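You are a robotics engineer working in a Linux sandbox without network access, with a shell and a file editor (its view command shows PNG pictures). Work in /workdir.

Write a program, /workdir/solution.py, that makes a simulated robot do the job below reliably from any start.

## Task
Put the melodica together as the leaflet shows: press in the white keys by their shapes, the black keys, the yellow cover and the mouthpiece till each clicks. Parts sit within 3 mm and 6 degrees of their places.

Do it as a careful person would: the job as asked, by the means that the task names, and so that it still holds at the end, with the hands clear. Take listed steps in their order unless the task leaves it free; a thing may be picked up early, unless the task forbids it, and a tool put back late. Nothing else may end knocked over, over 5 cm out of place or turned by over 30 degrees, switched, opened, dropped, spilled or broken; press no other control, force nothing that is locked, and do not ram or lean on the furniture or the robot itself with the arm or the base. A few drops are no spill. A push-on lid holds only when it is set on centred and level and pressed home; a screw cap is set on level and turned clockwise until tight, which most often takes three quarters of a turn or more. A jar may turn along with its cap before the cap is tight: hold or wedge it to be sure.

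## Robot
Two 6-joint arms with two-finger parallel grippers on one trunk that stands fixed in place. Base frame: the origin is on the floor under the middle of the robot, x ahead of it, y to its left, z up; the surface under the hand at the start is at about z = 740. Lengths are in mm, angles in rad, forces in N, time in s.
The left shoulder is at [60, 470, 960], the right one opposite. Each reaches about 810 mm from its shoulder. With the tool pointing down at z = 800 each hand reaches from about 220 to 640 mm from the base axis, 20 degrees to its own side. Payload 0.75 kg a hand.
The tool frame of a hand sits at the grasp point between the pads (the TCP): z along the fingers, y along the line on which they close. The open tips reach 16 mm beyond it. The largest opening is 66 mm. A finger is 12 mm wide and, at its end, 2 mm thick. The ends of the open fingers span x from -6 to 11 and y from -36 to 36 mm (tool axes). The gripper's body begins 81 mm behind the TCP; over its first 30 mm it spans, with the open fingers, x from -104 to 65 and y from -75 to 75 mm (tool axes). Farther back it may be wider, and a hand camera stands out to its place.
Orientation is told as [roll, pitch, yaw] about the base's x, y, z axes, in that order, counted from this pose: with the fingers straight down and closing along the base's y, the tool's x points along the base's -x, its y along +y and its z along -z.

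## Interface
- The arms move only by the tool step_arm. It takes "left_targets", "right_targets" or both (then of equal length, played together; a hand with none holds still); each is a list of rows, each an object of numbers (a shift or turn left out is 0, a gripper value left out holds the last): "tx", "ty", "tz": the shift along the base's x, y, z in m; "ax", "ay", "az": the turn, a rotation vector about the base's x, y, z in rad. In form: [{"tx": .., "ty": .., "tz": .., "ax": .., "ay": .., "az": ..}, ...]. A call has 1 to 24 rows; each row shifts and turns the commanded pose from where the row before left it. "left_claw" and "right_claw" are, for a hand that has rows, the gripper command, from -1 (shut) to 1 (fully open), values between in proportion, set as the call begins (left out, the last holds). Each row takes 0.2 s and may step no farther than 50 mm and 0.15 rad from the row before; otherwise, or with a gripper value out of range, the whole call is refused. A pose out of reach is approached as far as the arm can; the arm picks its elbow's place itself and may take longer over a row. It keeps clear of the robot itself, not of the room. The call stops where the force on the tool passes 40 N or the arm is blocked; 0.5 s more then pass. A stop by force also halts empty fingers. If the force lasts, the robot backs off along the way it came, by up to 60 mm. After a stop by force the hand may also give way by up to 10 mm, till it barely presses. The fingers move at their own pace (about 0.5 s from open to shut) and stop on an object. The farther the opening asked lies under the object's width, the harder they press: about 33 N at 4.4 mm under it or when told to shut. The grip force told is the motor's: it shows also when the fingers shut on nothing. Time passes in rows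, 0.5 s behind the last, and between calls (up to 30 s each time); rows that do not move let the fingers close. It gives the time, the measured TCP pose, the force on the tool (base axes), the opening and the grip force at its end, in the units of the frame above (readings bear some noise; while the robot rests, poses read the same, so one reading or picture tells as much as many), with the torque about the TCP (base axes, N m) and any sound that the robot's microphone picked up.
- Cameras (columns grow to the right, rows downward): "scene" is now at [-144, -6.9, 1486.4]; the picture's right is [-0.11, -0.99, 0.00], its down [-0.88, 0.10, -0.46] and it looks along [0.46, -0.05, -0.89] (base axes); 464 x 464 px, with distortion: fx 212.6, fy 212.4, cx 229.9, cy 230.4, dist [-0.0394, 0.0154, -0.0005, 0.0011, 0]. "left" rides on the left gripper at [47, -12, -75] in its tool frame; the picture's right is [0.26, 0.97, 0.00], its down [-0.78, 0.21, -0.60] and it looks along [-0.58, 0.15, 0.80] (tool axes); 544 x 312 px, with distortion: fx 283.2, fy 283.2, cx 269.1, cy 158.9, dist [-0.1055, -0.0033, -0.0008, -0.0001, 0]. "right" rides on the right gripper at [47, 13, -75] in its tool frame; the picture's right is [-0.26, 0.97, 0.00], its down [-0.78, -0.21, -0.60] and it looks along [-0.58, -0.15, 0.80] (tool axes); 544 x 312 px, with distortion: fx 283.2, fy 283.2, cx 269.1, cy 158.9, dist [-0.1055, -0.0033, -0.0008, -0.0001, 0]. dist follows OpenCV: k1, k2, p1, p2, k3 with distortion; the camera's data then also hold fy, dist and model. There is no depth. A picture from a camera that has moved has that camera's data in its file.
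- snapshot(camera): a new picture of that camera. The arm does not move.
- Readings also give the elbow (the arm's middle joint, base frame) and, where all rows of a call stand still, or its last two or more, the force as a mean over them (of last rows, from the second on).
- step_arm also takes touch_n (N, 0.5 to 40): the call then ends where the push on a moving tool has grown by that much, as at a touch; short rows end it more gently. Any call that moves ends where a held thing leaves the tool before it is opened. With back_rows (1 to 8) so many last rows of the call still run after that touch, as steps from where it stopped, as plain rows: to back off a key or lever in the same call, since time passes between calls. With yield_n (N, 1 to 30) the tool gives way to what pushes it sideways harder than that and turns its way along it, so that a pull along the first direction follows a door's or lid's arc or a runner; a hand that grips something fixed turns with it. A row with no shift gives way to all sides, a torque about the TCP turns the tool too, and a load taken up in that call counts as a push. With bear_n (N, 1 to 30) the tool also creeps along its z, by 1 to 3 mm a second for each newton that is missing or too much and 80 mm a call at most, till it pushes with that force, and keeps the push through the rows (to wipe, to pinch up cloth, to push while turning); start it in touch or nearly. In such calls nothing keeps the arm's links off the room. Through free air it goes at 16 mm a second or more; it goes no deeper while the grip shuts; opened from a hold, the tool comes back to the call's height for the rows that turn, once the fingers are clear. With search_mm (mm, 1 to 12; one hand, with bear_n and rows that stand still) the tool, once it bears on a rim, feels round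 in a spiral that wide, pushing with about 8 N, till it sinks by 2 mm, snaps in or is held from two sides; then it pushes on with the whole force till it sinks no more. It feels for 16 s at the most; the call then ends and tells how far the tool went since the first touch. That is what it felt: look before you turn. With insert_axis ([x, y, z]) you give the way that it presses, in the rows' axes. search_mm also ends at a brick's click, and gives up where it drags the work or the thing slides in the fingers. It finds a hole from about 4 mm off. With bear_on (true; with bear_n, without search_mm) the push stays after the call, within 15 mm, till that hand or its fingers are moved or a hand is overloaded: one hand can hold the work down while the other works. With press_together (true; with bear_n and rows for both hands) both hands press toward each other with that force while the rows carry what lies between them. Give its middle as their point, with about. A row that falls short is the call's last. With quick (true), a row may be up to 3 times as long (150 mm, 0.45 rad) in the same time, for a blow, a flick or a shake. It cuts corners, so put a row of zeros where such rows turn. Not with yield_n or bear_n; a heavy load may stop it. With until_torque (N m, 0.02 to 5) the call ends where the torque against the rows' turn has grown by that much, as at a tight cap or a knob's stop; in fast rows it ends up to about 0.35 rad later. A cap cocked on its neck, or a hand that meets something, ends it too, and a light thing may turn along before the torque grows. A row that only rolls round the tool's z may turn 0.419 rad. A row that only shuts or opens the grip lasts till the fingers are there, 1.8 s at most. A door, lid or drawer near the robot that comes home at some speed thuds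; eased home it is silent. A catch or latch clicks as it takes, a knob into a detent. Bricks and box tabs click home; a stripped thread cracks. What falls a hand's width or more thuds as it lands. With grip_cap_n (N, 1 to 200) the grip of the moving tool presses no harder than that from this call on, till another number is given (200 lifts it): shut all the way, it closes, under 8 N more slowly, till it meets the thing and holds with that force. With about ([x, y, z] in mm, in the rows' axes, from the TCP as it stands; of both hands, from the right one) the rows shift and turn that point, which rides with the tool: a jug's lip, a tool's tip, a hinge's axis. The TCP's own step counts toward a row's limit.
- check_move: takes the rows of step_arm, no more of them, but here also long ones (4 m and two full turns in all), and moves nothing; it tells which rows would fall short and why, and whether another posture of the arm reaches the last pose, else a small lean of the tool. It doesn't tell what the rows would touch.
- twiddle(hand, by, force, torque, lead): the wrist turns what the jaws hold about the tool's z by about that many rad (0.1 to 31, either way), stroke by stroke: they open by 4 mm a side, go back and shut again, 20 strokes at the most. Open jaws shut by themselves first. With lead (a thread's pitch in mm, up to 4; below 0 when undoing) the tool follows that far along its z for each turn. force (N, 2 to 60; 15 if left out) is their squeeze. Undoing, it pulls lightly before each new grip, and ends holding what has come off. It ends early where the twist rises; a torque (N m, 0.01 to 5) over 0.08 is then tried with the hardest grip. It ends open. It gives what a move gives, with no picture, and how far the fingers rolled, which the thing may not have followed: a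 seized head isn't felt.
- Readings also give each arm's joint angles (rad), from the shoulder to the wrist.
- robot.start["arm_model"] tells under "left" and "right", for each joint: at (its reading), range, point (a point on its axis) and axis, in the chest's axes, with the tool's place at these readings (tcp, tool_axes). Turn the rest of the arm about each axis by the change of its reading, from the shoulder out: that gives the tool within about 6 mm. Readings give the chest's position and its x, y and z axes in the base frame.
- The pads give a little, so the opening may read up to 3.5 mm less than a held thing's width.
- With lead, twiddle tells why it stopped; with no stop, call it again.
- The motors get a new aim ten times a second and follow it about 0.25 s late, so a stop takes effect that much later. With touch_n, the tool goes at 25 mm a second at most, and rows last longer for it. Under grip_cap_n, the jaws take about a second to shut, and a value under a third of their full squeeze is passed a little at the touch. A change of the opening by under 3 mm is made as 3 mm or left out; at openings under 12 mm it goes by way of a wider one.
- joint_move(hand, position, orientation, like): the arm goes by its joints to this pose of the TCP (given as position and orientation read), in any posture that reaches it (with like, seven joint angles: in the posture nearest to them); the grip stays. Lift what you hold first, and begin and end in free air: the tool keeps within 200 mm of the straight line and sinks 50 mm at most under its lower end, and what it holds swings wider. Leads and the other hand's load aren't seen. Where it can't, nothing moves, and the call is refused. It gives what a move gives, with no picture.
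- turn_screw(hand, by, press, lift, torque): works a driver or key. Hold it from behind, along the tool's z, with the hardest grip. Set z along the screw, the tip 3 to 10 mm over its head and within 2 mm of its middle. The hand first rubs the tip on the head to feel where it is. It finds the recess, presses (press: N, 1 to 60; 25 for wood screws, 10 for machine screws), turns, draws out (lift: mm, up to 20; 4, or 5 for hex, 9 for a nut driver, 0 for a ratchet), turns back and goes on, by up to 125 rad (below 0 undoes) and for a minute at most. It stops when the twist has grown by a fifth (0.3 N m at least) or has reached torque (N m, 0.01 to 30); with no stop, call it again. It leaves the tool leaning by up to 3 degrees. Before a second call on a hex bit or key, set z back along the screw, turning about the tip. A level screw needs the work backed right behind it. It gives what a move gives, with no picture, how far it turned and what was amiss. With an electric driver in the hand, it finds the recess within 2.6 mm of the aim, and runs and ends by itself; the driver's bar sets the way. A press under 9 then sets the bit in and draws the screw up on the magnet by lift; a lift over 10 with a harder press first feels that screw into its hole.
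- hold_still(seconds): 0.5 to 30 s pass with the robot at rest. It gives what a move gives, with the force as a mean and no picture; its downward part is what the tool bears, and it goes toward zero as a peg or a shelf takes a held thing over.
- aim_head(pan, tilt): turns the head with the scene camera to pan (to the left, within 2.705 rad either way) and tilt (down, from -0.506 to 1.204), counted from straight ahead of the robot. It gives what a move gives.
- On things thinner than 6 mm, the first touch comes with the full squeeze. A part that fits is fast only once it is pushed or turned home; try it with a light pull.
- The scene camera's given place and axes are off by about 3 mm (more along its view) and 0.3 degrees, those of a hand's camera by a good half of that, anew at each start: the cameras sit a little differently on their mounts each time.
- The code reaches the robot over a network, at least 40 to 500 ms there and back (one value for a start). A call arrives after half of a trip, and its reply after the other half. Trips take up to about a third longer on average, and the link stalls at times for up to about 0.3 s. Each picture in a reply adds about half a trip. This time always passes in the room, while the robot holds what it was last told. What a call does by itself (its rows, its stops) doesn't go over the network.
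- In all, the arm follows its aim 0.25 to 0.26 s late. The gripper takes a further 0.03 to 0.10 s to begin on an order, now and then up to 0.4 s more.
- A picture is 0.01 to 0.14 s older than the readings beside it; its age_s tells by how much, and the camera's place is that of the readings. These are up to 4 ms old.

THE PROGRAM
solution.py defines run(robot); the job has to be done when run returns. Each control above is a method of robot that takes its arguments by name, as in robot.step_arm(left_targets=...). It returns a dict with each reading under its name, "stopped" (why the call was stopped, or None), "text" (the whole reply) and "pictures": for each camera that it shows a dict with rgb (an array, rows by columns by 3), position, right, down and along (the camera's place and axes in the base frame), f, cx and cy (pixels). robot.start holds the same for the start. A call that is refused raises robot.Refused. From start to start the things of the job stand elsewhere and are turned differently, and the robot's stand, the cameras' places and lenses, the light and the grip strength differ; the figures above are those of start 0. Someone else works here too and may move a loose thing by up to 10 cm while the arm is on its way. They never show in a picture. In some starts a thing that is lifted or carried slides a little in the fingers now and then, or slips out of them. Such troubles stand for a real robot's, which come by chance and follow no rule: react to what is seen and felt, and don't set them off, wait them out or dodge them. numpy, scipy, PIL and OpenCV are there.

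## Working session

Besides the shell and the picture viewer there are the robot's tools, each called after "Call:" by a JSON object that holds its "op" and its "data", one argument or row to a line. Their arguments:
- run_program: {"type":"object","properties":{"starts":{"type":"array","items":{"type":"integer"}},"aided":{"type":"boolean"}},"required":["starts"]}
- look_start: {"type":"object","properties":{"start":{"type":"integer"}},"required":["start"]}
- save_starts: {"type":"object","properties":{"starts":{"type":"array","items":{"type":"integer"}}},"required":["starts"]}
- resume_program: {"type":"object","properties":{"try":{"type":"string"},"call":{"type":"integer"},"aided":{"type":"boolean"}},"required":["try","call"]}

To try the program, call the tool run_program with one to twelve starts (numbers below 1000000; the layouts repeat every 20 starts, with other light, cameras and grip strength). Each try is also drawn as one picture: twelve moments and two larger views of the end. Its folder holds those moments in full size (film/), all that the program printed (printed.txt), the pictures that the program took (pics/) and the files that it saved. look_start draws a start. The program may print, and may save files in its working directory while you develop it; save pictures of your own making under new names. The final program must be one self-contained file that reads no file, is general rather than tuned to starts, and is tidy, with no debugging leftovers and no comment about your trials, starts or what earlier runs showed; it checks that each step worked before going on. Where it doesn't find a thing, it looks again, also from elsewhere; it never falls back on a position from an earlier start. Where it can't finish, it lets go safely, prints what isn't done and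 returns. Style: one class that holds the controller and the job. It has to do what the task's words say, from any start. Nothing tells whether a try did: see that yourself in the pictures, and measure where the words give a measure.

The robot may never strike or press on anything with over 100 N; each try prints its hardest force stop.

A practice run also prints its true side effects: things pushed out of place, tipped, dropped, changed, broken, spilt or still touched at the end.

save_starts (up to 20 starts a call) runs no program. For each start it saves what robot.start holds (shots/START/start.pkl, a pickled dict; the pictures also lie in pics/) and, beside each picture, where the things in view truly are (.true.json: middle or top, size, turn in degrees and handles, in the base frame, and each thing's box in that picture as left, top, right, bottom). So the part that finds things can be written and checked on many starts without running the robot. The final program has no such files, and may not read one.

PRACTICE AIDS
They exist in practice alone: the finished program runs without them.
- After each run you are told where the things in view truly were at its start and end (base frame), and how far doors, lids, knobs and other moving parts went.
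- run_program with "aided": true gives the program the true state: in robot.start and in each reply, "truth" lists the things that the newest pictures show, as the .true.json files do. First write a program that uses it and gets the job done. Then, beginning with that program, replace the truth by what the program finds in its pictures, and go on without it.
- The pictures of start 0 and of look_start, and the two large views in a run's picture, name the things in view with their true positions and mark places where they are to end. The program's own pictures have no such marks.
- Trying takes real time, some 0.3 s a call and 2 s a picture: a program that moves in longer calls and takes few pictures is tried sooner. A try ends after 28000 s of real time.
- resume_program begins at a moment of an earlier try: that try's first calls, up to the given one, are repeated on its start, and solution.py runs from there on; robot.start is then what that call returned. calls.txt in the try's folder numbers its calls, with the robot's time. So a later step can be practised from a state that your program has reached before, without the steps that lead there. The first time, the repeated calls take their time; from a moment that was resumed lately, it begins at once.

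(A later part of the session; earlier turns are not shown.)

```bash
cd /workdir; cat src/p4_finding.py src/p4g_grasps.py
```

```text
# ---------------------------------------------------------------- finding things

TABLE_DEPTH = 660.0
MAT_COLOUR = np.array([102.0, 123.0, 101.0])


def tints(rgb):
    """How green and how warm each colour is, whatever its brightness."""
    red, green, blue = np.moveaxis(np.log(rgb + np.float32(5)), -1, 0)
    return 2 * green - red - blue, red - blue


def balance(images):
    """The gains that give the green mat its usual colour in a camera's pictures."""
    rgb = np.vstack([image[::3, ::3].reshape(-1, 3) for image in images])
    green, warm = tints(rgb)
    mat = rgb[(green > 0.28) & (np.abs(warm) < 0.4) & (rgb[:, 1] > 50)]
    return MAT_COLOUR / np.median(mat, 0) if len(mat) > 100 else np.ones(3)


def materials(view):
    """A mask for each colour that things here have."""
    green, warm = tints(cv2.GaussianBlur(view.rgb, (0, 0), 0.6))
    value = view.rgb.max(2)
    masks = dict(mat=(green > 0.2) & (np.abs(warm) < 0.33) & (value > 35),
                 teal=(warm < -0.45) & (value > 40),
                 yellow=(warm > 0.6) & (green > 0.52) & (value > 60),
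                 wood=(warm > 0.33) & (green < 0.45) & (value > 35),
                 pale=(green < 0.2) & (np.abs(warm) < 0.3) & (value > 72),
                 dark=(green < 0.22) & (np.abs(warm) < 0.36) & (value <= 72))
    return {name: mask * view.clear for name, mask in masks.items()}


def patches(mask):
    """The pixels of each connected patch of a mask, the largest patch first."""
    _, labels, stats, _ = cv2.connectedComponentsWithStats(mask.astype(np.uint8))
    return [np.argwhere(labels == i + 1)[:, ::-1] for i in np.argsort(-stats[1:, 4]) if stats[i + 1, 4] >= 30]


def rectangle(points, z):
    """Pose, with x along the longer side, and half sizes of the smallest rectangle round points."""
    middle, size, angle = cv2.minAreaRect(points[:, :2].astype(np.float32))
    return flat_pose(*middle, z, (angle + 90 * (size[0] < size[1])) * DEG), np.sort(size)[::-1] / 2


def flat_poses(xs, ys, z, yaws):
    """All the upright poses on a grid."""
    grid = np.array(list(itertools.product(xs, ys, [z], yaws)))
    poses = np.tile(np.eye(4), (len(grid), 1, 1))
    poses[:, :3, :3], poses[:, :3, 3] = rotations(2, grid[:, 3]), grid[:, :3]
    return poses


def spread_out(poses, points):
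    """The same points carried to each of the poses."""
    return np.einsum("nij,kj->nki", poses[:, :3, :3], np.asarray(points, float)) + poses[:, None, :3, 3]


def find_mat(views, z):
    """The table's top: its pose, with x leading away from the robot, and its half sizes."""
    pieces = [on_level(view, pixels, z) for view in views
              for pixels in patches(cv2.morphologyEx(materials(view)["mat"], cv2.MORPH_OPEN, disc(2)))]
    pieces = [points for points in pieces if norm(points.mean(0) - pieces[0].mean(0)) < 800]
    if not pieces:
        return None
    p, half = rectangle(np.vstack(pieces), z)
    unseen = max(TABLE_DEPTH / 2 - half[1], 0)
    return Record(pose=flat_pose(*p[:3, 3], yaw_of(p) % np.pi - np.pi / 2) @ pose((-unseen, 0, 0)),
                  half=half[::-1] + (unseen, 0))


def find_body(view, mat):
    """Where the body stands, but for which way round."""
    teal = materials(view)["teal"] * silhouette(view, [box(*np.outer(mat.half, (-1, 1)), (0, BODY_Z))], mat.pose)
    pieces = patches(cv2.morphologyEx(teal, cv2.MORPH_CLOSE, disc(1)))
    for count in range(len(pieces)):
        p, half = rectangle(on_level(view, np.vstack(pieces[:count + 1]), mat.pose[2, 3] + BODY_Z / 2), mat.pose[2, 3])
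        if 120 < half[0] < 170 and 45 < half[1] < 110:
            return p
    return None


def find_leaflet(view, mat):
    """The pose at which the leaflet's white margin stands out best from the mat."""
    masks = materials(view)

    def rim(inset):
        sides = [(0, side * (211 - inset), z) for side in (1, -1) for z in range(10, 150, 10)]
        return carry(LEAFLET_LEAN, sides + [(0, y, inset) for y in range(-200, 201, 10)])

    best = mat.pose
    for span, turn in ((260, 0.3), (24, 0.06)):
        steps = np.linspace(-span, span, 33 if span > 50 else 13)
        poses = best @ flat_poses(steps, steps, 0, np.linspace(-turn, turn, 9))
        inner, outer = (pixels_of(view, spread_out(poses, rim(inset))) for inset in (7, -9))
        merit = (sample(masks["pale"], inner) * (0.2 + sample(masks["mat"], outer))).sum(1)
        best = poses[merit.argmax()]
    return best


def occupancy(views, points, ground, screens):
    """For each material, the share of the views of each point that show it there."""
    counts = collections.defaultdict(lambda: np.zeros(len(points), np.float32))
    seen = np.zeros(len(points), np.float32)
    for view in views:
        near = np.flatnonzero(((points - view.pose[:3, 3]) ** 2).sum(1) < 430 ** 2)
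        pixels = pixels_of(view, points[near])
        shown = sample(view.clear * silhouette(view, ground) * (1 - grown(silhouette(view, screens), 3)), pixels) > 0.99
        seen[near[shown]] += 1
        for name, mask in materials(view).items():
            counts[name][near[shown]] += sample(mask, pixels[shown])
    return {name: count / np.maximum(seen, 1) for name, count in counts.items()}


def clumps(points, gap):
    """The groups into which gaps of this size divide the points, the largest first."""
    if not len(points):
        return []
    tree = cKDTree(points)
    _, labels = connected_components(tree.sparse_distance_matrix(tree, gap, output_type="coo_matrix"), directed=False)
    return [points[labels == label] for label in np.argsort(-np.bincount(labels))]


def best_views(views, points, count):
    """The views that show most of the points from near by, and from different sides."""
    rays = np.array([view.pose[:3, 3] for view in views]) - points.mean(0)
    merit = np.array([sample(view.clear, pixels_of(view, points)).mean() for view in views]) ** 2 \
        / np.maximum(norm(rays, axis=1), 200) * (norm(rays, axis=1) < 460)
    chosen = []
    while len(chosen) < count and merit.max() > 0:
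        chosen.append(merit.argmax())
        merit *= np.minimum(norm(unit(rays) - unit(rays[chosen[-1]]), axis=1) / 0.7, 1)
    return [views[i] for i in chosen]


def find_rack(views, wood, z):
    """The rack that explains a clump of wood-coloured points best."""
    tree, middle = cKDTree(wood[:, :2]), rectangle(wood, z)[0]
    steps = np.linspace(-24, 24, 7)
    views, best = best_views(views, wood[::20], 5), None
    for shape, turn in itertools.product((WHITE_RACK, BLACK_RACK), (0, np.pi / 2)):
        length, width, _ = shape.corners.max(0) - 3
        poses = middle @ flat_poses(steps, steps, 0, turn + np.linspace(-0.24, 0.24, 7))
        inner = spread_out(poses, corners_of(np.linspace(-length, length, 12), np.linspace(-width, width, 12), [0]))
        start = poses[np.minimum(tree.query(inner[..., :2])[0], 8).sum(1).argmin()]
        fit = fit_edges(views, shape, start, stiffness((10, 10, 0.5), (0.2, 0.2, 5)), (12, 8, 5, 3, 2))
        if best is None or fit.share > best.share:
            best = Record(shape=shape, pose=fit.pose, share=fit.share)
    return best


def main_bar(points, length, width):
    """Which of the points make up the fullest straight bar, and its pose with y along it."""
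    centres = points[::len(points) // 80 + 1]
    offsets = (points - centres[:, None])[None] @ rotations(2, np.arange(24) * np.pi / 24)[:, None]
    within = (np.abs(offsets[..., 0]) < length / 2 + 2) & (np.abs(offsets[..., 1]) < width)
    fullness = (within * (1 - (offsets[..., 1] / width) ** 2) ** 4).sum(-1)
    within = within[np.unravel_index(fullness.argmax(), fullness.shape)]
    mean = points[within].mean(0)
    along = np.linalg.svd((points[within] - mean) * [1, 1, 0.7], full_matrices=False)[2][0]
    across = unit(np.cross(along, UP) + 1e-9)
    ends = np.percentile((points[within] - mean) @ along, (1, 99))
    return within, pose(mean + along * ends.mean(), np.c_[across, along, np.cross(across, along)]), np.ptp(ends)


def ways_to_lie(kind, bar, rolls):
    """Poses of a part that lies along a bar, either way round and rolled by so many degrees."""
    lengthwise = pose(turn=np.pi / 2 * UP * (1 - LENGTHWISE[kind])) @ pose(-CENTRES[kind])
    return [bar @ pose(turn=turn * UP) @ pose(turn=(0, roll * DEG, 0)) @ lengthwise
            for turn in (0, np.pi)[:1 if kind == "cover" else 2] for roll in rolls if not roll or kind != "mouthpiece"]


def best_fit(views, guesses, solids):
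    """Which of the guesses, each a kind and a pose, the views bear out best when it is refined."""
    fits = [Record(kind=kind, pose=p, failures=0) for kind, p in guesses]
    for reaches, count, keep in (((9, 5), 3, 6), ((6, 3), 5, 3), ((3, 2, 2), 5, 1)):
        for fit in fits:
            shape = SHAPES[fit.kind]
            corners = carry(fit.pose, shape.corners)
            screens = [one for one in solids[1:] if count > 3 and outside(one, corners).min() < 25]
            prior = stiffness(6, (0.1, 1, 8) if fit.kind == "cover" else 12)
            vars(fit).update(vars(fit_edges(views[:count], shape, fit.pose, prior, reaches, screens)))
            sunk = -min(outside(one, carry(fit.pose, shape.points)).min() for one in solids[:1] + screens)
            odds = fit.share + 0.015 * fit.pose[2, 2] - 0.025 * np.clip(sunk - 1.5, 0, 8)
            fit.merit = (odds - 0.3) * fit.count / (fit.count + 100)
        fits = sorted(fits, key=lambda fit: -fit.merit)[:keep]
    return fits[0]


def part_along(views, kinds, bar, solids):
    """The part of one of these kinds that lies along a bar, the usual ways to lie being tried first."""
    fits = []
    usual, odd = ((0, 90, 270), (45, 135, 180, 225, 315)) if kinds == ["black"] else ((0, 180), (45, 90, 270, 315))
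    for rolls, slides in ((usual, [0]), (odd, [0]), (usual, (-14, 14))):
        fits.append(best_fit(views, [(kind, p) for kind in kinds for slide in slides
                                     for p in ways_to_lie(kind, bar @ pose((0, slide, 0)), rolls)], solids))
        if fits[-1].share > 0.82:
            break
    return max(fits, key=lambda fit: fit.merit)


def find_parts(views, cells, shares, solids):
    """The loose parts among the cells. The first of the solids is the table, the others lie on it."""
    parts = []
    for material, kinds, length, width in (("yellow", ["cover"], 268, 22), ("dark", ["black"], 66, 14),
                                           ("pale", [*TAIL, "mouthpiece"], 112, 14)):
        for points in clumps(cells[shares[material] > 0.72], 7)[:24]:
            for _ in range(5):
                if len(points) < 24:
                    break
                within, bar, extent = main_bar(points, length, width)
                near = best_views(views, points[within], 5)
                if extent < length / 3 or not near:
                    break
                part = part_along(near, kinds, bar, solids)
                if part.share > 0.55 and part.count > 50:
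                    parts.append(part)
                    outline = carry(part.pose, SHAPES[part.kind].points)
                    own = cKDTree(outline * [1, 1, 0.4]).query(points * [1, 1, 0.4])[0] < 0.8 * width
                    within = own if own[within].mean() > 0.5 else own | within
                points = points[~within]
    distinct = []
    for part in sorted(parts, key=lambda part: -part.merit):
        if not any(overlap(part, other) for other in distinct):
            distinct.append(part)
    return distinct


def solids_of(part):
    return [placed(one, part.pose) for one in SHAPES[part.kind].solids]


def centre_of(part):
    return carry(part.pose, CENTRES[part.kind])


def overlap(part, other):
    """Whether two parts take up much the same room."""
    points = carry(part.pose, SHAPES[part.kind].points)
    return np.mean(np.min([outside(one, points) for one in solids_of(other)], 0) < 2.5) > 0.35


# ---------------------------------------------------------------- grasps

# Where fingers can hold a part: the axis that they close along, and the block between them.
BLOCKS = {kind: [(0, ((-10.15, 10.15), (-56, -11.1), (0, 12))), (0, (TAIL[kind], (-11.1, 56), (0, 12))),
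                 (2, ((-10.15, 10.15), (-33, -11.1), (0, 12))), (2, ((-10.15, 10.15), (-56, -39), (0, 12))),
                 (2, (TAIL[kind], (-11.1, 56), (0, 12)))] for kind in TAIL}
BLOCKS.update(black=[(0, ((-4.6, 4.6), (-31, 16), (0, 21))), (0, ((-4.9, 4.9), (14, 33), (0, 12))),
                     (2, ((-4.6, 4.6), (-19, 16), (0, 21)))],
              cover=[(1, ((-50, 50), (-16, 16), (0, 8)))],
              mouthpiece=[(1, ((-16, 2), (-10, 10), (-5, 5))), (1, ((-46, -18), (-8, 8), (-5, 5)))])
PAD = np.array([(x, 0, z) for z in np.arange(-8.9, 0.5) for x in np.linspace(-5.5, 5.5, 7)])
STAND_OFF = pose((0, 0, -60))
HANDOVER_COST = 4.0


def some(holds, index):
    """One or several of a record's holds."""
    return Record(**{name: values[index] for name, values in vars(holds).items()})


def each(holds):
    return [some(holds, i) for i in range(len(holds.cost))]


def together(groups):
    return Record(**{name: np.concatenate([vars(holds)[name] for holds in groups]) for name in vars(groups[0])})


def charged(holds, cost, **fields):
    """The holds that remain possible with this cost added."""
    return some(Record(**vars(holds) | fields | {"cost": holds.cost + cost}), np.isfinite(cost))


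def varied(holds, count):
    """So many cheap holds that differ from each other."""
    marks = spread_out(holds.pose, [TIP, (15, 0, -25)]).reshape(-1, 6)
    likeness, chosen = np.zeros(len(marks)), []
    for _ in range(min(count, len(marks))):
        chosen.append((holds.cost + likeness).argmin())
        likeness += 6 * np.exp(-((marks - marks[chosen[-1]]) ** 2).sum(1) / 15 ** 2)
        likeness[chosen[-1]] = np.inf
    return some(holds, chosen)


def block_grasps(axis, limits, lengthwise):
    """Tool poses that have the fingertips on a block's two faces, and the share of the pad in touch."""
    low, high = np.array(limits, float).T
    stations = [np.linspace(a + 2, b - 2, 7 if b - a > 11 else 4) for a, b in limits]
    stations[lengthwise] = np.linspace(low[lengthwise] + 7, high[lengthwise] - 7,
                                       min(round((high - low)[lengthwise] / 8) - 1, 7))
    stations[axis] = [(low[axis] + high[axis]) / 2]
    down = FINGERS_DOWN if axis == 1 else np.roll(np.eye(3), axis - 1, 0)
    turns = rotations(axis, np.arange(0, 360, 15) * DEG)[:, None] @ down @ rotations(2, [0, np.pi])
    tips = np.array([pose(tip, turn) for tip in corners_of(*stations) for turn in turns.reshape(-1, 3, 3)])
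    pads = spread_out(tips, PAD)
    return tips @ pose(-TIP), ((pads >= low) & (pads <= high)).all(-1).mean(1)


@functools.lru_cache(None)
def grasps_of(kind):
    """The ways to hold a part: tool poses in its frame, with the width held and a cost for a poor hold."""
    groups = []
    for axis, limits in BLOCKS[kind]:
        tools, touch = block_grasps(axis, limits, LENGTHWISE[kind])
        width = np.ptp(limits[axis])
        sound = (touch > 0.29) & ((tools[:, 2, 2] < -0.7) | (kind != "mouthpiece"))
        tools, touch = tools[sound], touch[sound]
        path = corners_of((-1.3, 3.5, 8.2), np.array([1, -1]) * (width / 2 + 3), np.arange(-50, 15, 3))
        points = np.vstack([path, hand_points("left", round(width + 5), True)[0], *hand_points("left", round(width + 12), True)])
        lever = norm(spread_out(tools, [TIP])[:, 0] - CENTRES[kind], axis=1)
        holds = charged(Record(pose=tools, width=np.full(len(tools), width),
                               cost=14 * np.maximum(0.8 - touch, 0) ** 2 + (lever / 60) ** 2),
                        np.where(room(tools, points, SHAPES[kind].solids, 2) > 1.7, 0, np.inf))
        groups += [Record(**vars(holds) | {"pose": turn @ holds.pose})
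                   for turn in SYMMETRY[kind][:None if kind == "mouthpiece" else 1]]
    return together(groups)


def pinches(kind, tips):
    """Holds of any skew, from poses of the fingertips in a part's frame: each is centred on what lies between them."""
    points = skin(SHAPES[kind].solids, 1.7)
    x, y, depth = np.moveaxis(spread_out(inverse(tips), points).astype(np.float32), -1, 0)
    depth = -depth
    extents, contacts = np.zeros((3, 2, len(tips))), np.zeros((3, 2, 2, len(tips)))
    for (i, spare), (j, side) in itertools.product(enumerate((-2, 0, 2.5)), enumerate((1, -1))):
        height = np.where((depth > -spare) & (np.abs(x) < 4.7 + 0.25 * depth + spare), side * y - 0.1 * depth, -99)
        extents[i, j] = height.max(1)
        touching = height > extents[i, j, :, None] - 0.5
        contacts[i, j] = [(touching * along).sum(1) / touching.sum(1) for along in (x, depth)]
    width, wedge = extents[1].sum(0), (extents[1] - extents[0]).max(0)
    skew = norm(contacts[1, 0] - contacts[1, 1], axis=0) / np.maximum(width, 1)
    tools = shifted(tips, tips[:, :3, 1] * (extents[2, 0] - extents[2, 1])[:, None] / 2) @ pose(-TIP)
    opening = 3 * np.round(extents[2].sum(0) / 3) + 9
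    lever = norm(tips[:, :3, 3] - CENTRES[kind], axis=1)
    holds = Record(pose=tools, width=width, opening=opening, cost=3 * wedge ** 2 + 15 * skew ** 2 + (lever / 40) ** 2)
    return some(holds, (width > 8) & (opening <= FULL_OPENING) & (wedge < 2.2) & (skew < 0.75))


def barrier(margin, scale):
    """A cost that rises as a margin is used up, and is infinite beyond it."""
    return np.where(margin > 0, 8 * np.exp(-np.maximum(margin, 0) / scale), np.inf)


def strain(q):
    """The cost of postures with a stretched elbow or with joints near their limits."""
    return barrier(np.minimum(q - JOINT_LOW, JOINT_HIGH - q) - 0.03, [0.1, 0.1, 0.17, 0.1, 0.1, 0.08]).sum(-1)


def crowding(hand, tools, openings, solids, cost, spare=0.0):
    """The costs, raised by how near a gripper at each of the tool poses comes to the solids."""
    cost, openings = cost.copy(), np.round(np.broadcast_to(openings, len(cost)))
    for opening in np.unique(openings):
        tips, rest = hand_points(hand, opening, True)
        rough = hand_points(hand, opening, False)[1]
        for points, least, scale in ((rough, 4 + 2 * spare, 1e-3), (tips, spare, 1), (rest, 4 + 2 * spare, 3)):
            index = np.flatnonzero(np.isfinite(cost) & (openings == opening))
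            cost[index] += barrier(room(tools[index], points, solids, least + 4 * scale + 0.1) - least, scale)
    return cost
```

```bash
cd /workdir; cat src/p5_controller.py
```

```text
# ---------------------------------------------------------------- the robot's own errors

# Shift and turn of the arm's foot, joint offsets, and the joints' give per N m.
ERROR_SPREAD = np.r_[5, 5, 0.7, np.array([0.4, 0.4, 0.1, 0.8, 0.7, 0.5, 2.5, 2.5, 2.5]) * DEG,
                     np.array([0.001, 0.03, 0.05, 0.2, 0.2, 0.001]) * DEG]
# Offset of the command, sag per N m, dead band, dead band per N m, and a local remainder.
DRIVE_MEAN = np.r_[np.zeros(6), np.array([0, -0.3, -4, 0, 0, 0, 2.5, 8, 6, 3.5, 3, 2.5, 0, 1.0, 0, 0, 0, 0]) / 1000,
                   np.zeros(6)]
DRIVE_SPREAD = np.r_[[4.0] * 3, [0.012] * 3,
                     np.array([0.01, 1, 3, 5, 5, 0.01, 1.5, 4, 3, 1, 1.5, 1, 0.01, 0.5, 0.5, 0.01, 0.01, 0.01]) / 1000,
                     [0.0015] * 6]
JITTER = np.r_[[0.5] * 3, [0.002] * 3]
# Pushing: the joints' stiffness in N mm per rad, the forces tried in turn, and one push's course.
JOINT_STIFFNESS = np.array([50, 265, 227, 78, 37, 10.4]) * 1000
FORCES = (7, 12, 17, 23, 30)
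PULSE = (0.2, 0.4, 0.6, 1, 1, 1, 0.5, 0.15, 0)


def true_tool(hand, errors, q):
    """Where the tool really is when the motors read q."""
    return untwist(errors[:6]) @ forward(hand, q + errors[6:12] + errors[12:] * weight_torque(q))[0]


def motor_angles(hand, errors, tool):
    """What the motors read when the tool really is at these poses."""
    q = backward(hand, inverse(untwist(errors[:6])) @ tool) - errors[6:12]
    return q - errors[12:] * weight_torque(q)


def step_between(a, b):
    """Shift and turn, in the base's axes, that lead from one pose to another."""
    return np.r_[b[:3, 3] - a[:3, 3], twist(b @ inverse(a))[3:]]


def jacobian(hand, q):
    tools = forward(hand, q + 1e-5 * np.vstack([np.zeros(6), np.eye(6)]))[0]
    return np.array([step_between(tools[0], tool) for tool in tools[1:]]).T / 1e-5


def drive_terms(q, way):
    """Rows that turn the drive model into each joint's lead of command over reading."""
    load = weight_torque(q)
    return np.hstack([np.diag(load), np.diag(way), np.diag(way * np.abs(load)), np.eye(6)])


def solve_least_squares(residual, start, spread, rounds=6):
    """Gauss-Newton with soft outlier weights, and a prior of the given spread about the start."""
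    x = np.zeros(len(start))
    for done in range(rounds):
        now = residual(start + x * spread)
        slopes = np.array([residual(start + (x + 1e-3 * axis) * spread) - now
                           for axis in np.eye(len(x))]).T / 1e-3
        weight = 1 / (1 + (now / 3) ** 2) if done > 1 else np.ones(len(now))
        x -= np.linalg.solve(slopes.T @ (slopes * weight[:, None]) + np.eye(len(x)),
                             slopes.T @ (weight * now) + x)
    return start + x * spread


REST = {hand: backward(hand, tool_pose((330, 400 * SIDE[hand], 940))) for hand in HANDS}


def effort_between(a, b):
    """About how far, in mm, some point of the arm moves from one posture to another."""
    return norm((a - b) * [520, 520, 400, 230, 230, 120], axis=-1)


class Setback(Exception):
    """A step did not work and has to be tried anew."""


class Assembler:
    """Drives both arms and puts the melodica together."""

    def __init__(self, robot):
        self.robot = robot
        self.reading = robot.start
        self.table = 740.0
        self.arms = {}
        for hand in HANDS:
            picture = robot.start["pictures"][hand]
            tool = self.read_tool(hand)
            mount = inverse(tool) @ camera_pose(picture)
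            q = backward(hand, tool)
            self.arms[hand] = Record(
                q=q, way=np.zeros(6), errors=np.zeros(len(ERROR_SPREAD)),
                command=forward(hand, q + drive_terms(q, np.zeros(6)) @ DRIVE_MEAN[6:])[0],
                drive=DRIVE_MEAN.copy(), drive_cover=np.diag(DRIVE_SPREAD ** 2),
                told_mount=mount, mount=mount, lens=lens_of(picture), size=picture["rgb"].shape, gain=np.ones(3),
                held=None, offers=None)
        self.clicks = 0
        self.body = self.home = self.mat = self.standing = None
        self.leaflet_solids = []
        self.body_astray, self.doubts = False, []
        self.racks, self.parts, self.seated, self.stands = [], [], [], {}
        self.fixtures = list(TRUNK)
        self.dice = np.random.default_rng(0)

    # ------------------------------------------------------------ readings

    def read_tool(self, hand):
        return tool_pose(self.reading[hand + "_position"], self.reading[hand + "_orientation"])

    def tool(self, hand):
        return true_tool(hand, self.arms[hand].errors, self.arms[hand].q)

    def joints_for(self, hand, tool):
        return motor_angles(hand, self.arms[hand].errors, tool)

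    def opening(self, hand):
        return self.reading[hand + "_width"]

    def look(self, hand):
        """A picture from a hand's camera, with the fingers masked and the camera's true pose."""
        arm = self.arms[hand]
        picture = self.robot.snapshot(camera=hand)["pictures"][hand]
        arm.q = backward(hand, camera_pose(picture) @ inverse(arm.told_mount))
        tool = self.tool(hand)
        view = view_of(picture, arm.gain, arm.lens, tool @ arm.mount,
                       [placed(one, tool) for one in finger_solids(self.opening(hand))]
                       + [placed(one, self.tool(OTHER[hand])) for one in hand_solids(OTHER[hand], self.opening(OTHER[hand]))])
        view.hand, view.tool, view.q, view.opening = hand, tool, arm.q, self.opening(hand)
        return view

    def blank_view(self, hand):
        """A view without a picture, to try out what a hand's camera would see past its open fingers."""
        arm = self.arms[hand]
        return view_of({"rgb": np.zeros(arm.size)}, 1, arm.lens, arm.mount, finger_solids(FULL_OPENING))

    def overview(self, picture=None):
        """A picture from the scene camera, with the robot masked."""
        picture = picture or self.robot.snapshot(camera="scene")["pictures"]["scene"]
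        return view_of(picture, balance([picture["rgb"]]), lens_of(picture), camera_pose(picture),
                       TRUNK + self.leaflet_solids + self.arm_obstacles("left") + self.arm_obstacles("right"))

    # ------------------------------------------------------------ driving

    def send(self, commands, **options):
        """Take the hands' commanded poses through these poses, one a row."""
        rows = {}
        for hand, poses in commands.items():
            steps = [step_between(a, b) for a, b in zip([self.arms[hand].command, *poses], poses)]
            rows[hand + "_targets"] = [
                dict(zip(("tx", "ty", "tz", "ax", "ay", "az"), map(float, step / [1e3, 1e3, 1e3, 1, 1, 1])))
                for step in steps]
        self.reading = self.robot.step_arm(**rows, **options)
        self.clicks += any(line.startswith("heard") and ("snap" in line or "click" in line)
                           for line in self.reading["text"].splitlines())
        for hand, poses in commands.items():
            self.arms[hand].command, self.arms[hand].q = poses[-1], backward(hand, self.read_tool(hand))
        upset = HANDS if self.reading["stopped"] else commands if "short by" in self.reading["text"] else ()
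        for hand in upset:
            self.forget_command(hand)
        if upset: self.note("UPSET", self.reading["stopped"])
        for hand, arm in self.arms.items():
            if arm.held and self.opening(hand) < 4:
                arm.held = None
                self.doubts.append(self.tool(hand)[:3, 3])
                raise Setback("the part slipped out of the fingers")
        return not upset

    def forget_command(self, hand):
        """The robot has moved the commanded pose by itself: start again from the reading."""
        arm = self.arms[hand]
        arm.way = np.zeros(6)
        arm.command = self.command_for(hand, arm.q, arm.way)
        arm.drive_cover[:6, :6] += np.diag(DRIVE_SPREAD[:6] ** 2)

    def command_for(self, hand, q, way):
        """The commanded pose that brings joints, moving this way, to rest at q."""
        return forward(hand, q + drive_terms(q, way) @ self.arms[hand].drive[6:])[0]

    def learn_drive(self, hand, way, travel, doubt):
        """Kalman update of sag and friction from the joints that have just slid to rest."""
        arm = self.arms[hand]
        keep = np.r_[np.ones(24), [np.exp(-travel / 0.3)] * 6]
        arm.drive *= keep
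        arm.drive_cover = arm.drive_cover * np.outer(keep, keep) + np.diag(DRIVE_SPREAD ** 2 * (1.0002 - keep ** 2))
        slid = np.abs(way) > 0.99
        rows = np.hstack([np.linalg.inv(jacobian(hand, arm.q)), drive_terms(arm.q, way)])[slid]
        jitter = rows[:, :6] * JITTER
        surprise = (backward(hand, arm.command) - arm.q)[slid] - rows @ arm.drive
        spread = rows @ arm.drive_cover @ rows.T + jitter @ jitter.T + np.eye(len(rows)) * (0.0012 * doubt) ** 2
        gain = arm.drive_cover @ rows.T @ np.linalg.inv(spread)
        limit = 3 * np.sqrt(np.diag(spread))
        arm.drive += gain @ np.clip(surprise, -limit, limit)
        arm.drive_cover -= gain @ rows @ arm.drive_cover
        arm.command = pose(arm.command[:3, 3] - arm.drive[:3],
                           pose(turn=-arm.drive[3:6])[:3, :3] @ arm.command[:3, :3])
        arm.drive[:6] = 0

    def follow(self, paths, rest=1, free=True, **options):
        """Move the joints through paths, one point a row, making up for sag and friction."""
        count = max(len(path) for path in paths.values()) + rest
        commands, starts, runs = {}, {}, {}
        for hand, path in paths.items():
            arm = self.arms[hand]
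            starts[hand], runs[hand], commands[hand] = arm.q, np.zeros(6), []
            for before, q in zip([arm.q, *path], path):
                runs[hand] = np.where(runs[hand] * (q - before) >= 0, runs[hand], 0) + q - before
                arm.way = np.clip(runs[hand] / 0.0015, -1, 1)
                commands[hand].append(self.command_for(hand, q, arm.way))
            commands[hand] += commands[hand][-1:] * (count - len(path))
        commands = self.within_row_limits(commands, 2.9 if options.get("quick") else 1.0)
        count = len(next(iter(commands.values())))
        for rows in np.array_split(np.arange(count), (count + 23) // 24):
            if not self.send({hand: [poses[i] for i in rows] for hand, poses in commands.items()}, **options):
                return False
        if free:
            for hand in paths:
                moved, way = self.arms[hand].q - starts[hand], self.arms[hand].way
                way = np.where((np.abs(way) < 0.99) & (np.abs(moved) > 0.003) & (np.abs(moved) < 0.02), np.sign(moved), way)
                self.learn_drive(hand, way, norm(moved), 4.0 if options.get("quick") else 1.0)
        return True

    def within_row_limits(self, commands, scale):
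        """The same commands, with rows that are too long cut up."""
        result = {hand: [self.arms[hand].command] for hand in commands}
        for poses in zip(*commands.values()):
            gaps = [apart(result[hand][-1], p) for hand, p in zip(commands, poses)]
            pieces = int(max(max(shift / 49, turn / 0.147) for shift, turn in gaps) / scale) + 1
            for hand, p in zip(commands, poses):
                last = result[hand][-1]
                result[hand] += [blend(last, p, (k + 1) / pieces) for k in range(pieces)]
        return {hand: poses[1:] for hand, poses in result.items()}

    def line(self, hand, goal, pace):
        """Joint path that takes the tool straight to a pose, pace mm a row."""
        start = self.tool(hand)
        shift, turn = apart(start, goal)
        count = int(max(shift, 300 * turn) / pace) + 1
        return self.joints_for(hand, np.array([blend(start, goal, (k + 1) / count) for k in range(count)]))

    def straight(self, hand, goal, pace=12.0, **options):
        return self.follow({hand: self.line(hand, goal, pace)}, **options)

    def timed(self, hand, corners, speed):
        """Rows along a polyline of joint angles, eased in and out."""
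        fine = np.vstack([corners[:1]] + [np.linspace(a, b, 21)[1:] for a, b in zip(corners, corners[1:])])
        tools = forward(hand, fine)[0]
        gaps = np.array([apart(a, b) for a, b in zip(tools, tools[1:])])
        effort = np.maximum((gaps / [45, 0.14]).max(1), np.abs(np.diff(fine, axis=0)).max(1) / 0.16)
        done = np.r_[0, np.cumsum(effort + 1e-9)] / speed
        count = int(done[-1]) + 3
        pace = np.minimum(np.minimum(np.arange(1, count + 1) / 2, np.arange(count, 0, -1) ** 2 / 7), 1)
        marks = np.cumsum(pace) / pace.sum() * done[-1]
        return np.array([np.interp(marks, done, column) for column in fine.T]).T

    def grip(self, hand, opening, rows=2, **options):
        claw = float(np.clip(2 * opening / FULL_OPENING - 1, -1, 1))
        return self.send({hand: [self.arms[hand].command] * rows}, **{hand + "_claw": claw}, **options)

    # ------------------------------------------------------------ paths

    def true_joints(self, hand, q):
        return q + self.arms[hand].errors[6:12]

    def arm_obstacles(self, hand, q=None):
        """An arm, with what it holds, as solids."""
        arm = self.arms[hand]
        q = arm.q if q is None else q
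        solids = [placed(one, untwist(arm.errors[:6]))
                  for one in arm_solids(hand, self.true_joints(hand, q), self.opening(hand))]
        return solids + self.load_solids(hand, true_tool(hand, arm.errors, q))

    def load_solids(self, hand, tool):
        held = self.arms[hand].held
        return [placed(one, tool @ held.pose) for one in SHAPES[held.kind].solids] if held else []

    def clutter(self):
        """The layer over the table in which all the low things lie."""
        return [box((0, 1200), (-1000, 1000), (600, self.table + 46))]

    def arm_room(self, hand, q, solids, most=30.0, opening=None):
        """How near the arm and its load come to the solids, or the hand to its forearm."""
        arm = self.arms[hand]
        q = self.true_joints(hand, np.reshape(q, (-1, 6)))
        tools, elbows, wrists = forward(hand, q)
        points = np.vstack(hand_points(hand, round(self.opening(hand) if opening is None else opening, -1), False))
        if arm.held:
            points = np.vstack([points, carry(arm.held.pose, SHAPES[arm.held.kind].points[::8])])
        forearms = np.tile(np.eye(4), (len(q), 1, 1))
        forearms[:, :3, 2], forearms[:, :3, 3] = unit(wrists - elbows), elbows
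        axis = np.outer(np.linspace(0, FOREARM, 11), UP)
        wrist_bend = np.tile(np.eye(4), (len(q), 1, 1))
        wrist_bend[:, :3, :3] = rotations(1, q[:, 4]) @ rotations(2, q[:, 5])
        wrist_bend = pose((0, 0, FOREARM)) @ wrist_bend @ pose((0, 0, HAND_LENGTH))
        return np.minimum.reduce([
            room(untwist(arm.errors[:6]) @ tools, points, solids, most),
            room(forearms, axis, solids, most + FOREARM_RADIUS) - FOREARM_RADIUS,
            room(wrist_bend, points[norm(points[:, :2], axis=1) > 60], [FOREARM_SOLID], most) + 10])

    def route(self, hand, goal, margin=22.0):
        """A short polyline of joint angles that leads to the goal clear of everything."""
        start = self.arms[hand].q
        groups = [self.fixtures + self.arm_obstacles(OTHER[hand]), self.clutter()]
        ends = [self.arm_room(hand, [start, goal], solids) for solids in groups]
        known = {}

        def clear(i, j):
            if (i, j) not in known:
                q = np.linspace(nodes[i], nodes[j], int(effort_between(nodes[i], nodes[j]) / 14) + 3)
                away = np.array([effort_between(q, start), effort_between(q, goal)]).T
                known[i, j] = all(
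                    (self.arm_room(hand, q[part], solids) >= np.minimum((end - 2 + 0.1 * away[part]).min(1), margin)).all()
                    for part in (np.s_[2::5], np.s_[:]) for solids, end in zip(groups, ends))
            return known[i, j]

        nodes = np.array([start, goal])
        if clear(0, 1):
            return nodes
        tools = forward(hand, np.linspace(start, goal, 5))[0]
        for count in (0, 6, 12):
            shifts = self.dice.uniform((-120, -40, 0), (60, 200, 160), (count, 3)) * self.dice.random((count, 1)) \
                * [1, SIDE[hand], 1]
            shifts = np.vstack([np.outer((30, 70), UP), shifts])
            between = np.vstack([backward(hand, shifted(tools, shift)) for shift in shifts]
                                + [backward(hand, tools @ pose((0, 0, -60))), *np.linspace([start, goal], REST[hand], 5)[1:]])
            between = between[joint_room(between) > 0.02]
            between = between[self.arm_room(hand, between, groups[0] + groups[1]) > margin]
            nodes, known = np.vstack([start, goal, between]), {(0, 1): False}
            lengths = effort_between(nodes[:, None], nodes[None]) + 40
            for _ in range(400):
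                total, before = dijkstra(lengths, indices=0, return_predecessors=True)
                if np.isinf(total[1]):
                    break
                path = [1]
                while path[0]:
                    path.insert(0, before[path[0]])
                blocked = next((pair for pair in zip(path, path[1:]) if not clear(*pair)), None)
                if blocked is None:
                    return nodes[path]
                lengths[blocked] = 0
        return None

    def travel(self, hand, tool):
        """Take a hand to a pose through free air; the other hand, if empty, makes way for it."""
        goal, other = self.joints_for(hand, tool), OTHER[hand]
        if joint_room(goal) <= 0:
            raise Setback("the %s hand does not reach there" % hand)
        idle = not self.arms[other].held and effort_between(self.arms[other].q, REST[other]) > 20
        if idle and self.arm_room(hand, goal, self.arm_obstacles(other))[0] < 20:
            self.make_way(other, self.arm_obstacles(hand, goal))
        corners = self.route(hand, goal)
        if corners is None and idle:
            self.drive(other, self.route(other, REST[other]))
            corners = self.route(hand, goal)
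        self.drive(hand, corners)

    def drive(self, hand, corners):
        if corners is None:
            raise Setback("there is no way for the %s hand" % hand)
        if not self.follow({hand: self.timed(hand, corners, 1.1 if self.arms[hand].held else 1.6)}, quick=True):
            raise Setback("the %s hand was stopped on its way" % hand)

    def make_way(self, hand, solids):
        """Draw a hand back toward its resting place till it is well clear of the solids."""
        stops = np.linspace(self.arms[hand].q, REST[hand], 6)[1:]
        solids = solids + self.arm_obstacles(OTHER[hand])
        free = (self.arm_room(hand, stops, solids, 70) > 60) & (self.arm_room(hand, stops, self.fixtures + self.clutter()) > 22)
        self.drive(hand, self.route(hand, stops[free][0] if free.any() else REST[hand]))

    def park(self, hand):
        if effort_between(self.arms[hand].q, REST[hand]) > 20:
            self.travel(hand, true_tool(hand, self.arms[hand].errors, REST[hand]))

    def downward(self, count, lean):
        """So many random poses whose z points down, leaning by up to lean."""
        heading, spin = self.dice.uniform(-np.pi, np.pi, (2, count))
        return leaning(heading, lean * np.sqrt(self.dice.random(count)), spin)

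    def viewpoints(self, hand, targets, distances, lean, most=250, solids=()):
        """Free tool poses whose camera looks down on one of the targets, leaning by up to lean."""
        count = 12 * most
        cameras = self.downward(count, lean)
        cameras[:, :3, 3] = (self.dice.choice(np.reshape(targets, (-1, 3)), count)
                             - cameras[:, :3, :3] @ [0, -0.2, 1] * self.dice.uniform(*distances, (count, 1)))
        tools = cameras @ inverse(self.arms[hand].mount)
        tools = tools[joint_room(self.joints_for(hand, tools)) > 0.1][:most]
        solids = [*self.fixtures, *self.clutter(), *solids]
        return tools[self.arm_room(hand, self.joints_for(hand, tools), solids) > 22]

    def tour(self, hand, tools):
        """Pictures from those of the tool poses that can be reached, the nearest one first."""
        views, tools = [], list(tools)
        while tools:
            efforts = effort_between(self.joints_for(hand, np.array(tools)), self.arms[hand].q)
            with contextlib.suppress(Setback):
                self.travel(hand, tools.pop(efforts.argmin()))
                views.append(self.look(hand))
        return views

    # ------------------------------------------------------------ calibration

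    def fit_mount(self, hand, views):
        """Where the camera sits on the hand, from the outline of its own fingers."""
        arm = self.arms[hand]
        fingers = inverse(arm.told_mount)
        prior = stiffness(2.5, 0.4)
        shapes = [shape_of(finger_blades(view.opening), 2.5, DARK) for view in views]
        for reach in (22, 16, 10, 6, 3, 2, 2):
            information, pull = prior.copy(), -prior @ twist(arm.told_mount @ fingers)
            for view, shape in zip(views, shapes):
                bare = Record(rgb=view.rgb, lens=arm.lens, pose=np.eye(4), clear=np.full_like(view.clear, 255))
                found = edge_equations(bare, shape, fingers, reach)
                trust = found.weight * (found.edges.points[:, 2] > -28) / len(views) * 8 \
                    / (1 + (found.offset / (0.4 * reach)) ** 2) ** 2
                information += found.rows.T @ (found.rows * trust[:, None])
                pull += found.rows.T @ (trust * found.offset)
            fingers = fingers @ untwist(np.linalg.solve(information, pull))
        arm.mount = inverse(fingers)

    def fit_lens(self, hand, matches):
        """Focal length and centre of a hand's camera, from its pictures of the holes."""
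        arm = self.arms[hand]

        def residual(change):
            lens = arm.lens + np.r_[change[0], change, np.zeros(4)]
            gaps = []
            for match in matches:
                match.relative, match.information = fit_points(lens, match.relative, match.points, match.pixels)
                gaps.append((project(lens, carry(match.relative, match.points)) - match.pixels).ravel())
            return np.concatenate(gaps) / 0.2

        change = solve_least_squares(residual, np.zeros(3), np.full(3, 1.5), 3)
        residual(change)
        arm.lens = arm.lens + np.r_[change[0], change, np.zeros(4)]

    def fit_arms(self, matches):
        """Both arms' errors and the body's pose, from how the cameras saw the hole plate."""
        size = len(ERROR_SPREAD)
        whiten = {hand: [np.linalg.cholesky(np.linalg.inv(
            0.04 * np.linalg.inv(match.information) + np.linalg.inv(stiffness(0.2, 0.05)))).T
            for match in matches[hand]] for hand in HANDS}

        def residual(x):
            body, gaps = flat_pose(*x[-4:]), []
            for k, hand in enumerate(HANDS):
                errors, nudge = np.split(x[k * (size + 6):(k + 1) * (size + 6)], [size])
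                cameras = true_tool(hand, errors, np.array([match.q for match in matches[hand]])) \
                    @ untwist(nudge) @ self.arms[hand].mount
                gaps += [w @ twist(inverse(camera @ match.relative) @ body)
                         for w, camera, match in zip(whiten[hand], cameras, matches[hand])]
            return np.concatenate(gaps)

        spread = np.r_[np.tile(np.r_[ERROR_SPREAD, [0.4] * 3, [0.15 * DEG] * 3], 2), 10, 10, 0.5, 0.1]
        start = np.r_[np.zeros(len(spread) - 4), self.body[:3, 3], yaw_of(self.body)]
        x = solve_least_squares(residual, start, spread)
        for k, hand in enumerate(HANDS):
            arm = self.arms[hand]
            arm.errors, nudge = np.split(x[k * (size + 6):(k + 1) * (size + 6)], [size])
            arm.mount = untwist(nudge) @ arm.mount
        self.body = self.home = flat_pose(*x[-4:])
        self.table = x[-2]

    def calibrate(self):
        """Show the hole plate to each hand's camera from all round, and fit cameras and arms to it."""
        views = {}
        for hand in HANDS:
            tools = self.viewpoints(hand, carry(self.body, PLATE_Z * UP), (170, 330), 0.75)
            if len(tools) < 9:
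                raise Setback("the %s camera cannot get at the body" % hand)
            q = self.joints_for(hand, tools) * [3, 2, 1.5, 1, 1, 0.6]
            views[hand] = self.tour(hand, tools[far_apart(q, 9)])
            self.grip(hand, 25, 3)
            views[hand].append(self.look(hand))
            self.grip(hand, FULL_OPENING, 1)
            self.park(hand)
        spots = {hand: [dark_spots(view) for view in views[hand]] for hand in HANDS}
        options = []
        for body in (self.body, self.body @ pose(turn=np.pi * UP)):
            matches = {hand: [match for match in map(functools.partial(match_holes, body=body, slack=60),
                                                     views[hand], spots[hand]) if match] for hand in HANDS}
            options.append((min(map(len, matches.values())), body, matches))
        count, body, matches = max(options, key=lambda option: option[0])
        if count < 6:
            raise Setback("the body's holes were not made out")
        self.body = body
        for hand in HANDS:
            self.fit_lens(hand, matches[hand])
            self.fit_mount(hand, views[hand] + 2 * views[hand][-1:])
            self.arms[hand].gain *= balance([view.rgb for view in views[hand]])
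        self.fit_arms(matches)
```

```bash
cd /workdir; cat src/p6_survey.py src/p7_planning.py
```

```text
    # ------------------------------------------------------------ the table

    def survey(self):
        """Find the table's edges, the leaflet and the body in the scene camera's pictures."""
        self.leaflet_solids = []
        first = self.overview()
        self.mark_out([first])
        for hand in HANDS:
            self.park(hand)
        view = self.overview()
        self.mark_out([first, view])
        self.leaflet_solids = [placed(LEAFLET, find_leaflet(view, self.mat))]
        self.fixtures += self.leaflet_solids
        view.clear[silhouette(view, self.leaflet_solids) > 0] = 0
        self.body = find_body(view, self.mat)
        if self.body is None:
            raise Setback("the body was not found")

    def mark_out(self, views):
        """Find the table, and keep the arms off the walls beyond its far and right edges."""
        self.mat = find_mat(views, self.table)
        if not self.mat:
            raise Setback("the table was not found")
        far, side = self.mat.half + 5
        self.fixtures = TRUNK + [placed(box(xs, ys, (0, 1200)), self.mat.pose) for xs, ys in (
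            ((far, far + 500), (-1500, 1500)), ((-1500, far + 500), (-side - 500, -side)))]

    def sweep(self, hand):
        """Pictures that show each place on a hand's side of the table about three times."""
        far, side = self.mat.half
        cells = carry(self.mat.pose, corners_of(np.arange(far - 20, -far, -30), np.arange(15 - side, side, 30), [10]))
        cells = cells[(cells[:, 0] > 180) & (cells[:, 1] * SIDE[hand] > -30)
                      & (norm(cells[:, :2] - SHOULDER[hand][:2], axis=1) < 760)]
        cells = cells[outside(*self.leaflet_solids, cells) > 0]
        self.park(OTHER[hand])
        self.grip(hand, FULL_OPENING, 1)
        tools = self.viewpoints(hand, cells, (200, 290), 0.5, 400)
        probe = self.blank_view(hand)
        seen = []
        for tool in tools:
            probe.pose = tool @ self.arms[hand].mount
            eye = probe.pose[:3, 3]
            seen.append(sample(probe.clear, pixels_of(probe, cells)) * (norm(cells - eye, axis=1) < 370)
                        * ~hidden(cells, eye, TRUNK[:1] + self.leaflet_solids))
        seen, need, chosen = np.array(seen), np.full(len(cells), 3.0), []
        while len(seen) and (seen @ need).max() > 22:
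            chosen.append((seen @ need).argmax())
            need = np.maximum(need - seen[chosen[-1]], 0)
            seen[norm(tools[:, :3, 3] - tools[chosen[-1], :3, 3], axis=1) < 50] = 0
        return self.tour(hand, tools[chosen])

    def work_solids(self):
        return ([placed(one, self.body) for one in BODY.solids]
                + [placed(one, self.body @ part.pose) for part in self.seated for one in SHAPES[part.kind].solids[:2]])

    def ground(self):
        """The table and what stands on it, but for the loose parts."""
        return ([box((0, 1200), (-1000, 1000), (600, self.table - 1))] + self.work_solids()
                + [placed(one, rack.pose) for rack in self.racks for one in rack.shape.solids])

    def take_stock(self):
        """Look over the whole table for the racks and the loose parts."""
        views = [view for hand in HANDS for view in self.sweep(hand)]
        self.note("stock", views=views)
        cells, shares = self.materials_over(views, np.zeros(3), np.inf)
        woods = clumps(cells[(shares["wood"] > 0.5) & (cells[:, 2] < cells[0, 2] + 1)], 10)
        racks = [find_rack(views, wood, self.table) for wood in woods[:2] if len(wood) > 1200]
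        self.racks = [rack for rack in racks if rack.share > 0.3]
        self.parts = find_parts(views, cells, shares, self.ground())
        for part in self.parts[::-1]:
            if part.kind in STANDS and part.pose[2, 3] > self.table + 11:
                self.stands[part.kind] = [placed(one, flat_pose(*part.pose[:3, 3], yaw_of(part.pose))) for one in STANDS[part.kind]]

    def look_about(self, point):
        """Look anew at the parts that lie round a point."""
        point = np.r_[point[:2], self.table + 15]
        hand = "left" if point[1] > 0 else "right"
        self.grip(hand, FULL_OPENING, 1)
        self.park(OTHER[hand])
        tools = self.viewpoints(hand, point, (200, 270), 0.6)
        views = self.tour(hand, tools[far_apart((tools @ self.arms[hand].mount)[:, :3, 3], 5)])
        found = find_parts(views, *self.materials_over(views, point, 170), self.ground())
        for part in found:
            part.failures = max([old.failures for old in self.parts if overlap(part, old)], default=0)
        self.note("about", point, *[(p.kind, centre_of(p), p.share) for p in found], pic=(views, [(SHAPES[p.kind], p.pose) for p in found]))
        found = [part for part in found if norm(centre_of(part) - point) < 140]
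        self.parts = found + [old for old in self.parts if norm(centre_of(old) - point) > 100
                              and not any(overlap(part, old) for part in found)]

    def materials_over(self, views, point, radius):
        """Cells over the table round a point, and how far the views agree on each material in them."""
        far, side = self.mat.half - 16
        cells = carry(self.mat.pose, corners_of(np.arange(far, -far, -3), np.arange(-side, side, 3), (4, 10, 16, 22, 28, 34)))
        cells = cells[(cells[:, 0] > 150) & (norm(cells[:, :2] - point[:2], axis=1) < radius)
                      & (outside(*self.leaflet_solids, cells) > 8)].astype(np.float32)
        top = [placed(box((x, x + far), (y, y + side / 2), (-1, 0)), self.mat.pose)
               for x in (-far, 0) for y in side * np.arange(-1, 1, 0.5)]
        return cells, occupancy(views, cells, top, TRUNK + self.leaflet_solids + [placed(one, self.body) for one in self.work().solids])

    # ------------------------------------------------------------ planning

    def obstacles(self, but=None):
        """All that is on and round the table, as solids."""
        return (self.ground() + self.fixtures + sum(self.stands.values(), [])
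                + [one for part in self.parts if part is not but for one in solids_of(part)])

    def stance_costs(self, hand, tools, openings, solids):
        """What it costs a hand to work at each of the tool poses; infinite where it cannot."""
        cost = np.full(len(tools), np.inf)
        index = np.flatnonzero(tools[:, 2, 2] < -0.2)
        cost[index] = strain(self.joints_for(hand, tools[index])) + 0.1 * sum(
            strain(self.joints_for(hand, away)) for away in (tools[index] @ STAND_OFF, shifted(tools[index], 55 * UP)))
        cost = crowding(hand, tools, openings, solids, cost)
        index = np.flatnonzero(np.isfinite(cost))
        cost[index] += barrier(self.arm_room(hand, self.joints_for(hand, tools[index]), self.fixtures, 20, 20) - 4, 3)
        return cost

    def picks(self, hand, part):
        """The holds by which a hand can take a part where it lies."""
        holds, solids = grasps_of(part.kind), self.obstacles(part)
        wide, narrow = (self.stance_costs(hand, part.pose @ holds.pose, holds.width + more, solids) for more in (12, 6))
        return charged(holds, np.minimum(wide, narrow + 2), opening=holds.width + np.where(wide < narrow + 2, 12, 6))

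    def awkward_picks(self, hand, part):
        """Skewed holds by which a hand can at least lift a part where it lies."""
        tips = self.downward(40000, 1.3)
        tips[:, :3, 3] = carry(part.pose, self.dice.choice(skin(SHAPES[part.kind].solids, 1.7), len(tips)))
        tips = tips[strain(self.joints_for(hand, tips @ pose(-TIP))) < 7][:8000]
        holds = together([pinches(part.kind, inverse(part.pose) @ chunk) for chunk in np.array_split(tips, 30)])
        return charged(holds, self.stance_costs(hand, part.pose @ holds.pose, holds.opening, self.obstacles(part)))

    def setting_costs(self, hand, kind, seat, holds):
        """For each way round and each hold, what it costs a hand to bring a part into its seat with that in view."""
        tools = (SYMMETRY[kind][:, None] @ holds.pose).reshape(-1, 4, 4)
        widths, solids = np.tile(holds.width, len(SYMMETRY[kind])), self.obstacles()
        cost = self.stance_costs(hand, self.body @ shifted(seat, -STARTED * INWARD[kind]) @ tools, widths + 5, solids)
        cost += 10 * (tools[:, :3, 0] @ INWARD[kind] > 0) * (kind == "mouthpiece")
        home = crowding(hand, self.body @ seat @ tools, widths + 2, solids, cost)
        return np.minimum(home, cost + 2).reshape(len(SYMMETRY[kind]), -1)

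    def offers(self, hand):
        """Easy tool poses, with their costs, at which a hand can hold a part out to the other one."""
        arm = self.arms[hand]
        if arm.offers is None:
            tools = np.tile(np.eye(4), (20000, 1, 1))
            tools[:, :3, :3] = Rotation.random(len(tools), self.dice).as_matrix()
            tools[:, :3, 3] = self.dice.uniform((270, -40, self.table + 75), (380, 40, self.table + 170), (len(tools), 3))
            tools = tools[(tools[:, 2, 2] < 0.1) & (tools[:, 1, 2] * SIDE[hand] < 0.3)]
            cost = strain(self.joints_for(hand, tools)) + (tools[:, 2, 3] - self.table - 75) / 60 + (tools[:, 0, 3] - 270) / 150
            tools, cost = tools[cost < 4], cost[cost < 4]
            free = self.arm_room(hand, self.joints_for(hand, tools), self.fixtures + self.clutter()) > 22
            arm.offers = Record(pose=tools[free], cost=cost[free])
        return arm.offers

    def meeting_costs(self, giver, offers, relative):
        """For each offer, the cost of both hands' postures when the taker's tool is so placed to the giver's."""
        tools = offers.pose @ relative
        low = spread_out(tools, OUTLINE)[..., 2].min(1) - self.table
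        return offers.cost + strain(self.joints_for(OTHER[giver], tools)) + barrier(low - 60, 5)

    def passing_costs(self, giver, hold, others, limit):
        """The costs of the other holds, with that of passing a part on to them from this hold added."""
        relatives = inverse(hold.pose) @ others.pose
        solids = hand_solids(giver, round(hold.width + 10)) + finger_blades(round(hold.width))
        cost = others.cost + hold.cost + HANDOVER_COST
        cost[(cost > limit) | (norm(spread_out(relatives, [-95 * UP])[:, 0] + 95 * UP, axis=1) < 90)] = np.inf
        cost = crowding(OTHER[giver], relatives, others.width + 12, solids, cost, 3)
        for back, more in ((0, 0), (25, 12)):
            cost[np.isinf(crowding(OTHER[giver], relatives @ pose(-back * UP), others.width + more, solids, cost, 2))] = np.inf
        for i in np.flatnonzero(np.isfinite(cost)):
            cost[i] += self.meeting_costs(giver, some(self.offers(giver), np.s_[:500]), relatives[i]).min()
        return cost

    def best_chain(self, hand, kind, seat, holds, endings, limit=np.inf):
        """The cheapest row of holds, hand after hand, from one of these to one that sets the part in."""
        best = Record(cost=limit, holds=[])
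        if not len(holds.cost):
            return best
        direct = holds.cost + self.setting_costs(hand, kind, seat, holds).min(0)
        if direct.min() < best.cost:
            best = Record(cost=direct.min(), holds=[some(holds, direct.argmin())])
        chains = [[hold] for hold in each(varied(holds, 24))]
        for giver in (hand, OTHER[hand]):
            for chain in chains:
                cost = self.passing_costs(giver, chain[-1], endings[OTHER[giver]], best.cost)
                if cost.min(initial=np.inf) < best.cost:
                    best = Record(cost=cost.min(), holds=chain + [some(endings[OTHER[giver]], cost.argmin())])
            if giver == hand:
                spare = best.cost - HANDOVER_COST - endings[hand].cost.min(initial=1e3) - 2
                chains = self.relays(giver, kind, chains[:5], min(spare, 100))
        return best

    def relays(self, giver, kind, chains, limit):
        """The chains, carried on by holds in which the other hand only passes the part back."""
        longer = []
        for chain in chains:
            if chain[-1].cost + HANDOVER_COST < limit:
                holds = varied(grasps_of(kind), 250)
                holds = charged(holds, self.passing_costs(giver, chain[-1], holds, limit) - holds.cost)
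                longer += [chain + [hold] for hold in each(varied(holds, 40 // len(chains)))]
        return longer

    def endings(self, kind, seat):
        """For each hand, good holds from which it can set a part into its seat."""
        holds = grasps_of(kind)
        return {hand: varied(charged(holds, self.setting_costs(hand, kind, seat, holds).min(0)), 30 * len(SYMMETRY[kind][:5]))
                for hand in HANDS}

    def doubt_costs(self, part, holds):
        """A part that was poorly seen or has been missed costs more, and is tried in other ways."""
        return 60 * max(0.7 - part.share, 0) + 4 * part.failures + 3 * min(part.failures, 1) * self.dice.random(len(holds.cost))

    def choose_pick(self, kind, seat):
        """The part, hand and hold with which a seat is filled most easily."""
        endings, choice, limit = self.endings(kind, seat), None, 100.0
        options = [(part, hand, self.picks(hand, part)) for part in self.parts if part.kind == kind for hand in HANDS]
        for part, hand, holds in sorted(options, key=lambda option: option[2].cost.min(initial=np.inf)):
            holds.cost += self.doubt_costs(part, holds)
            chain = self.best_chain(hand, kind, seat, holds, endings, limit)
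            if chain.holds:
                choice, limit = (part, hand, chain), chain.cost
        return choice
```

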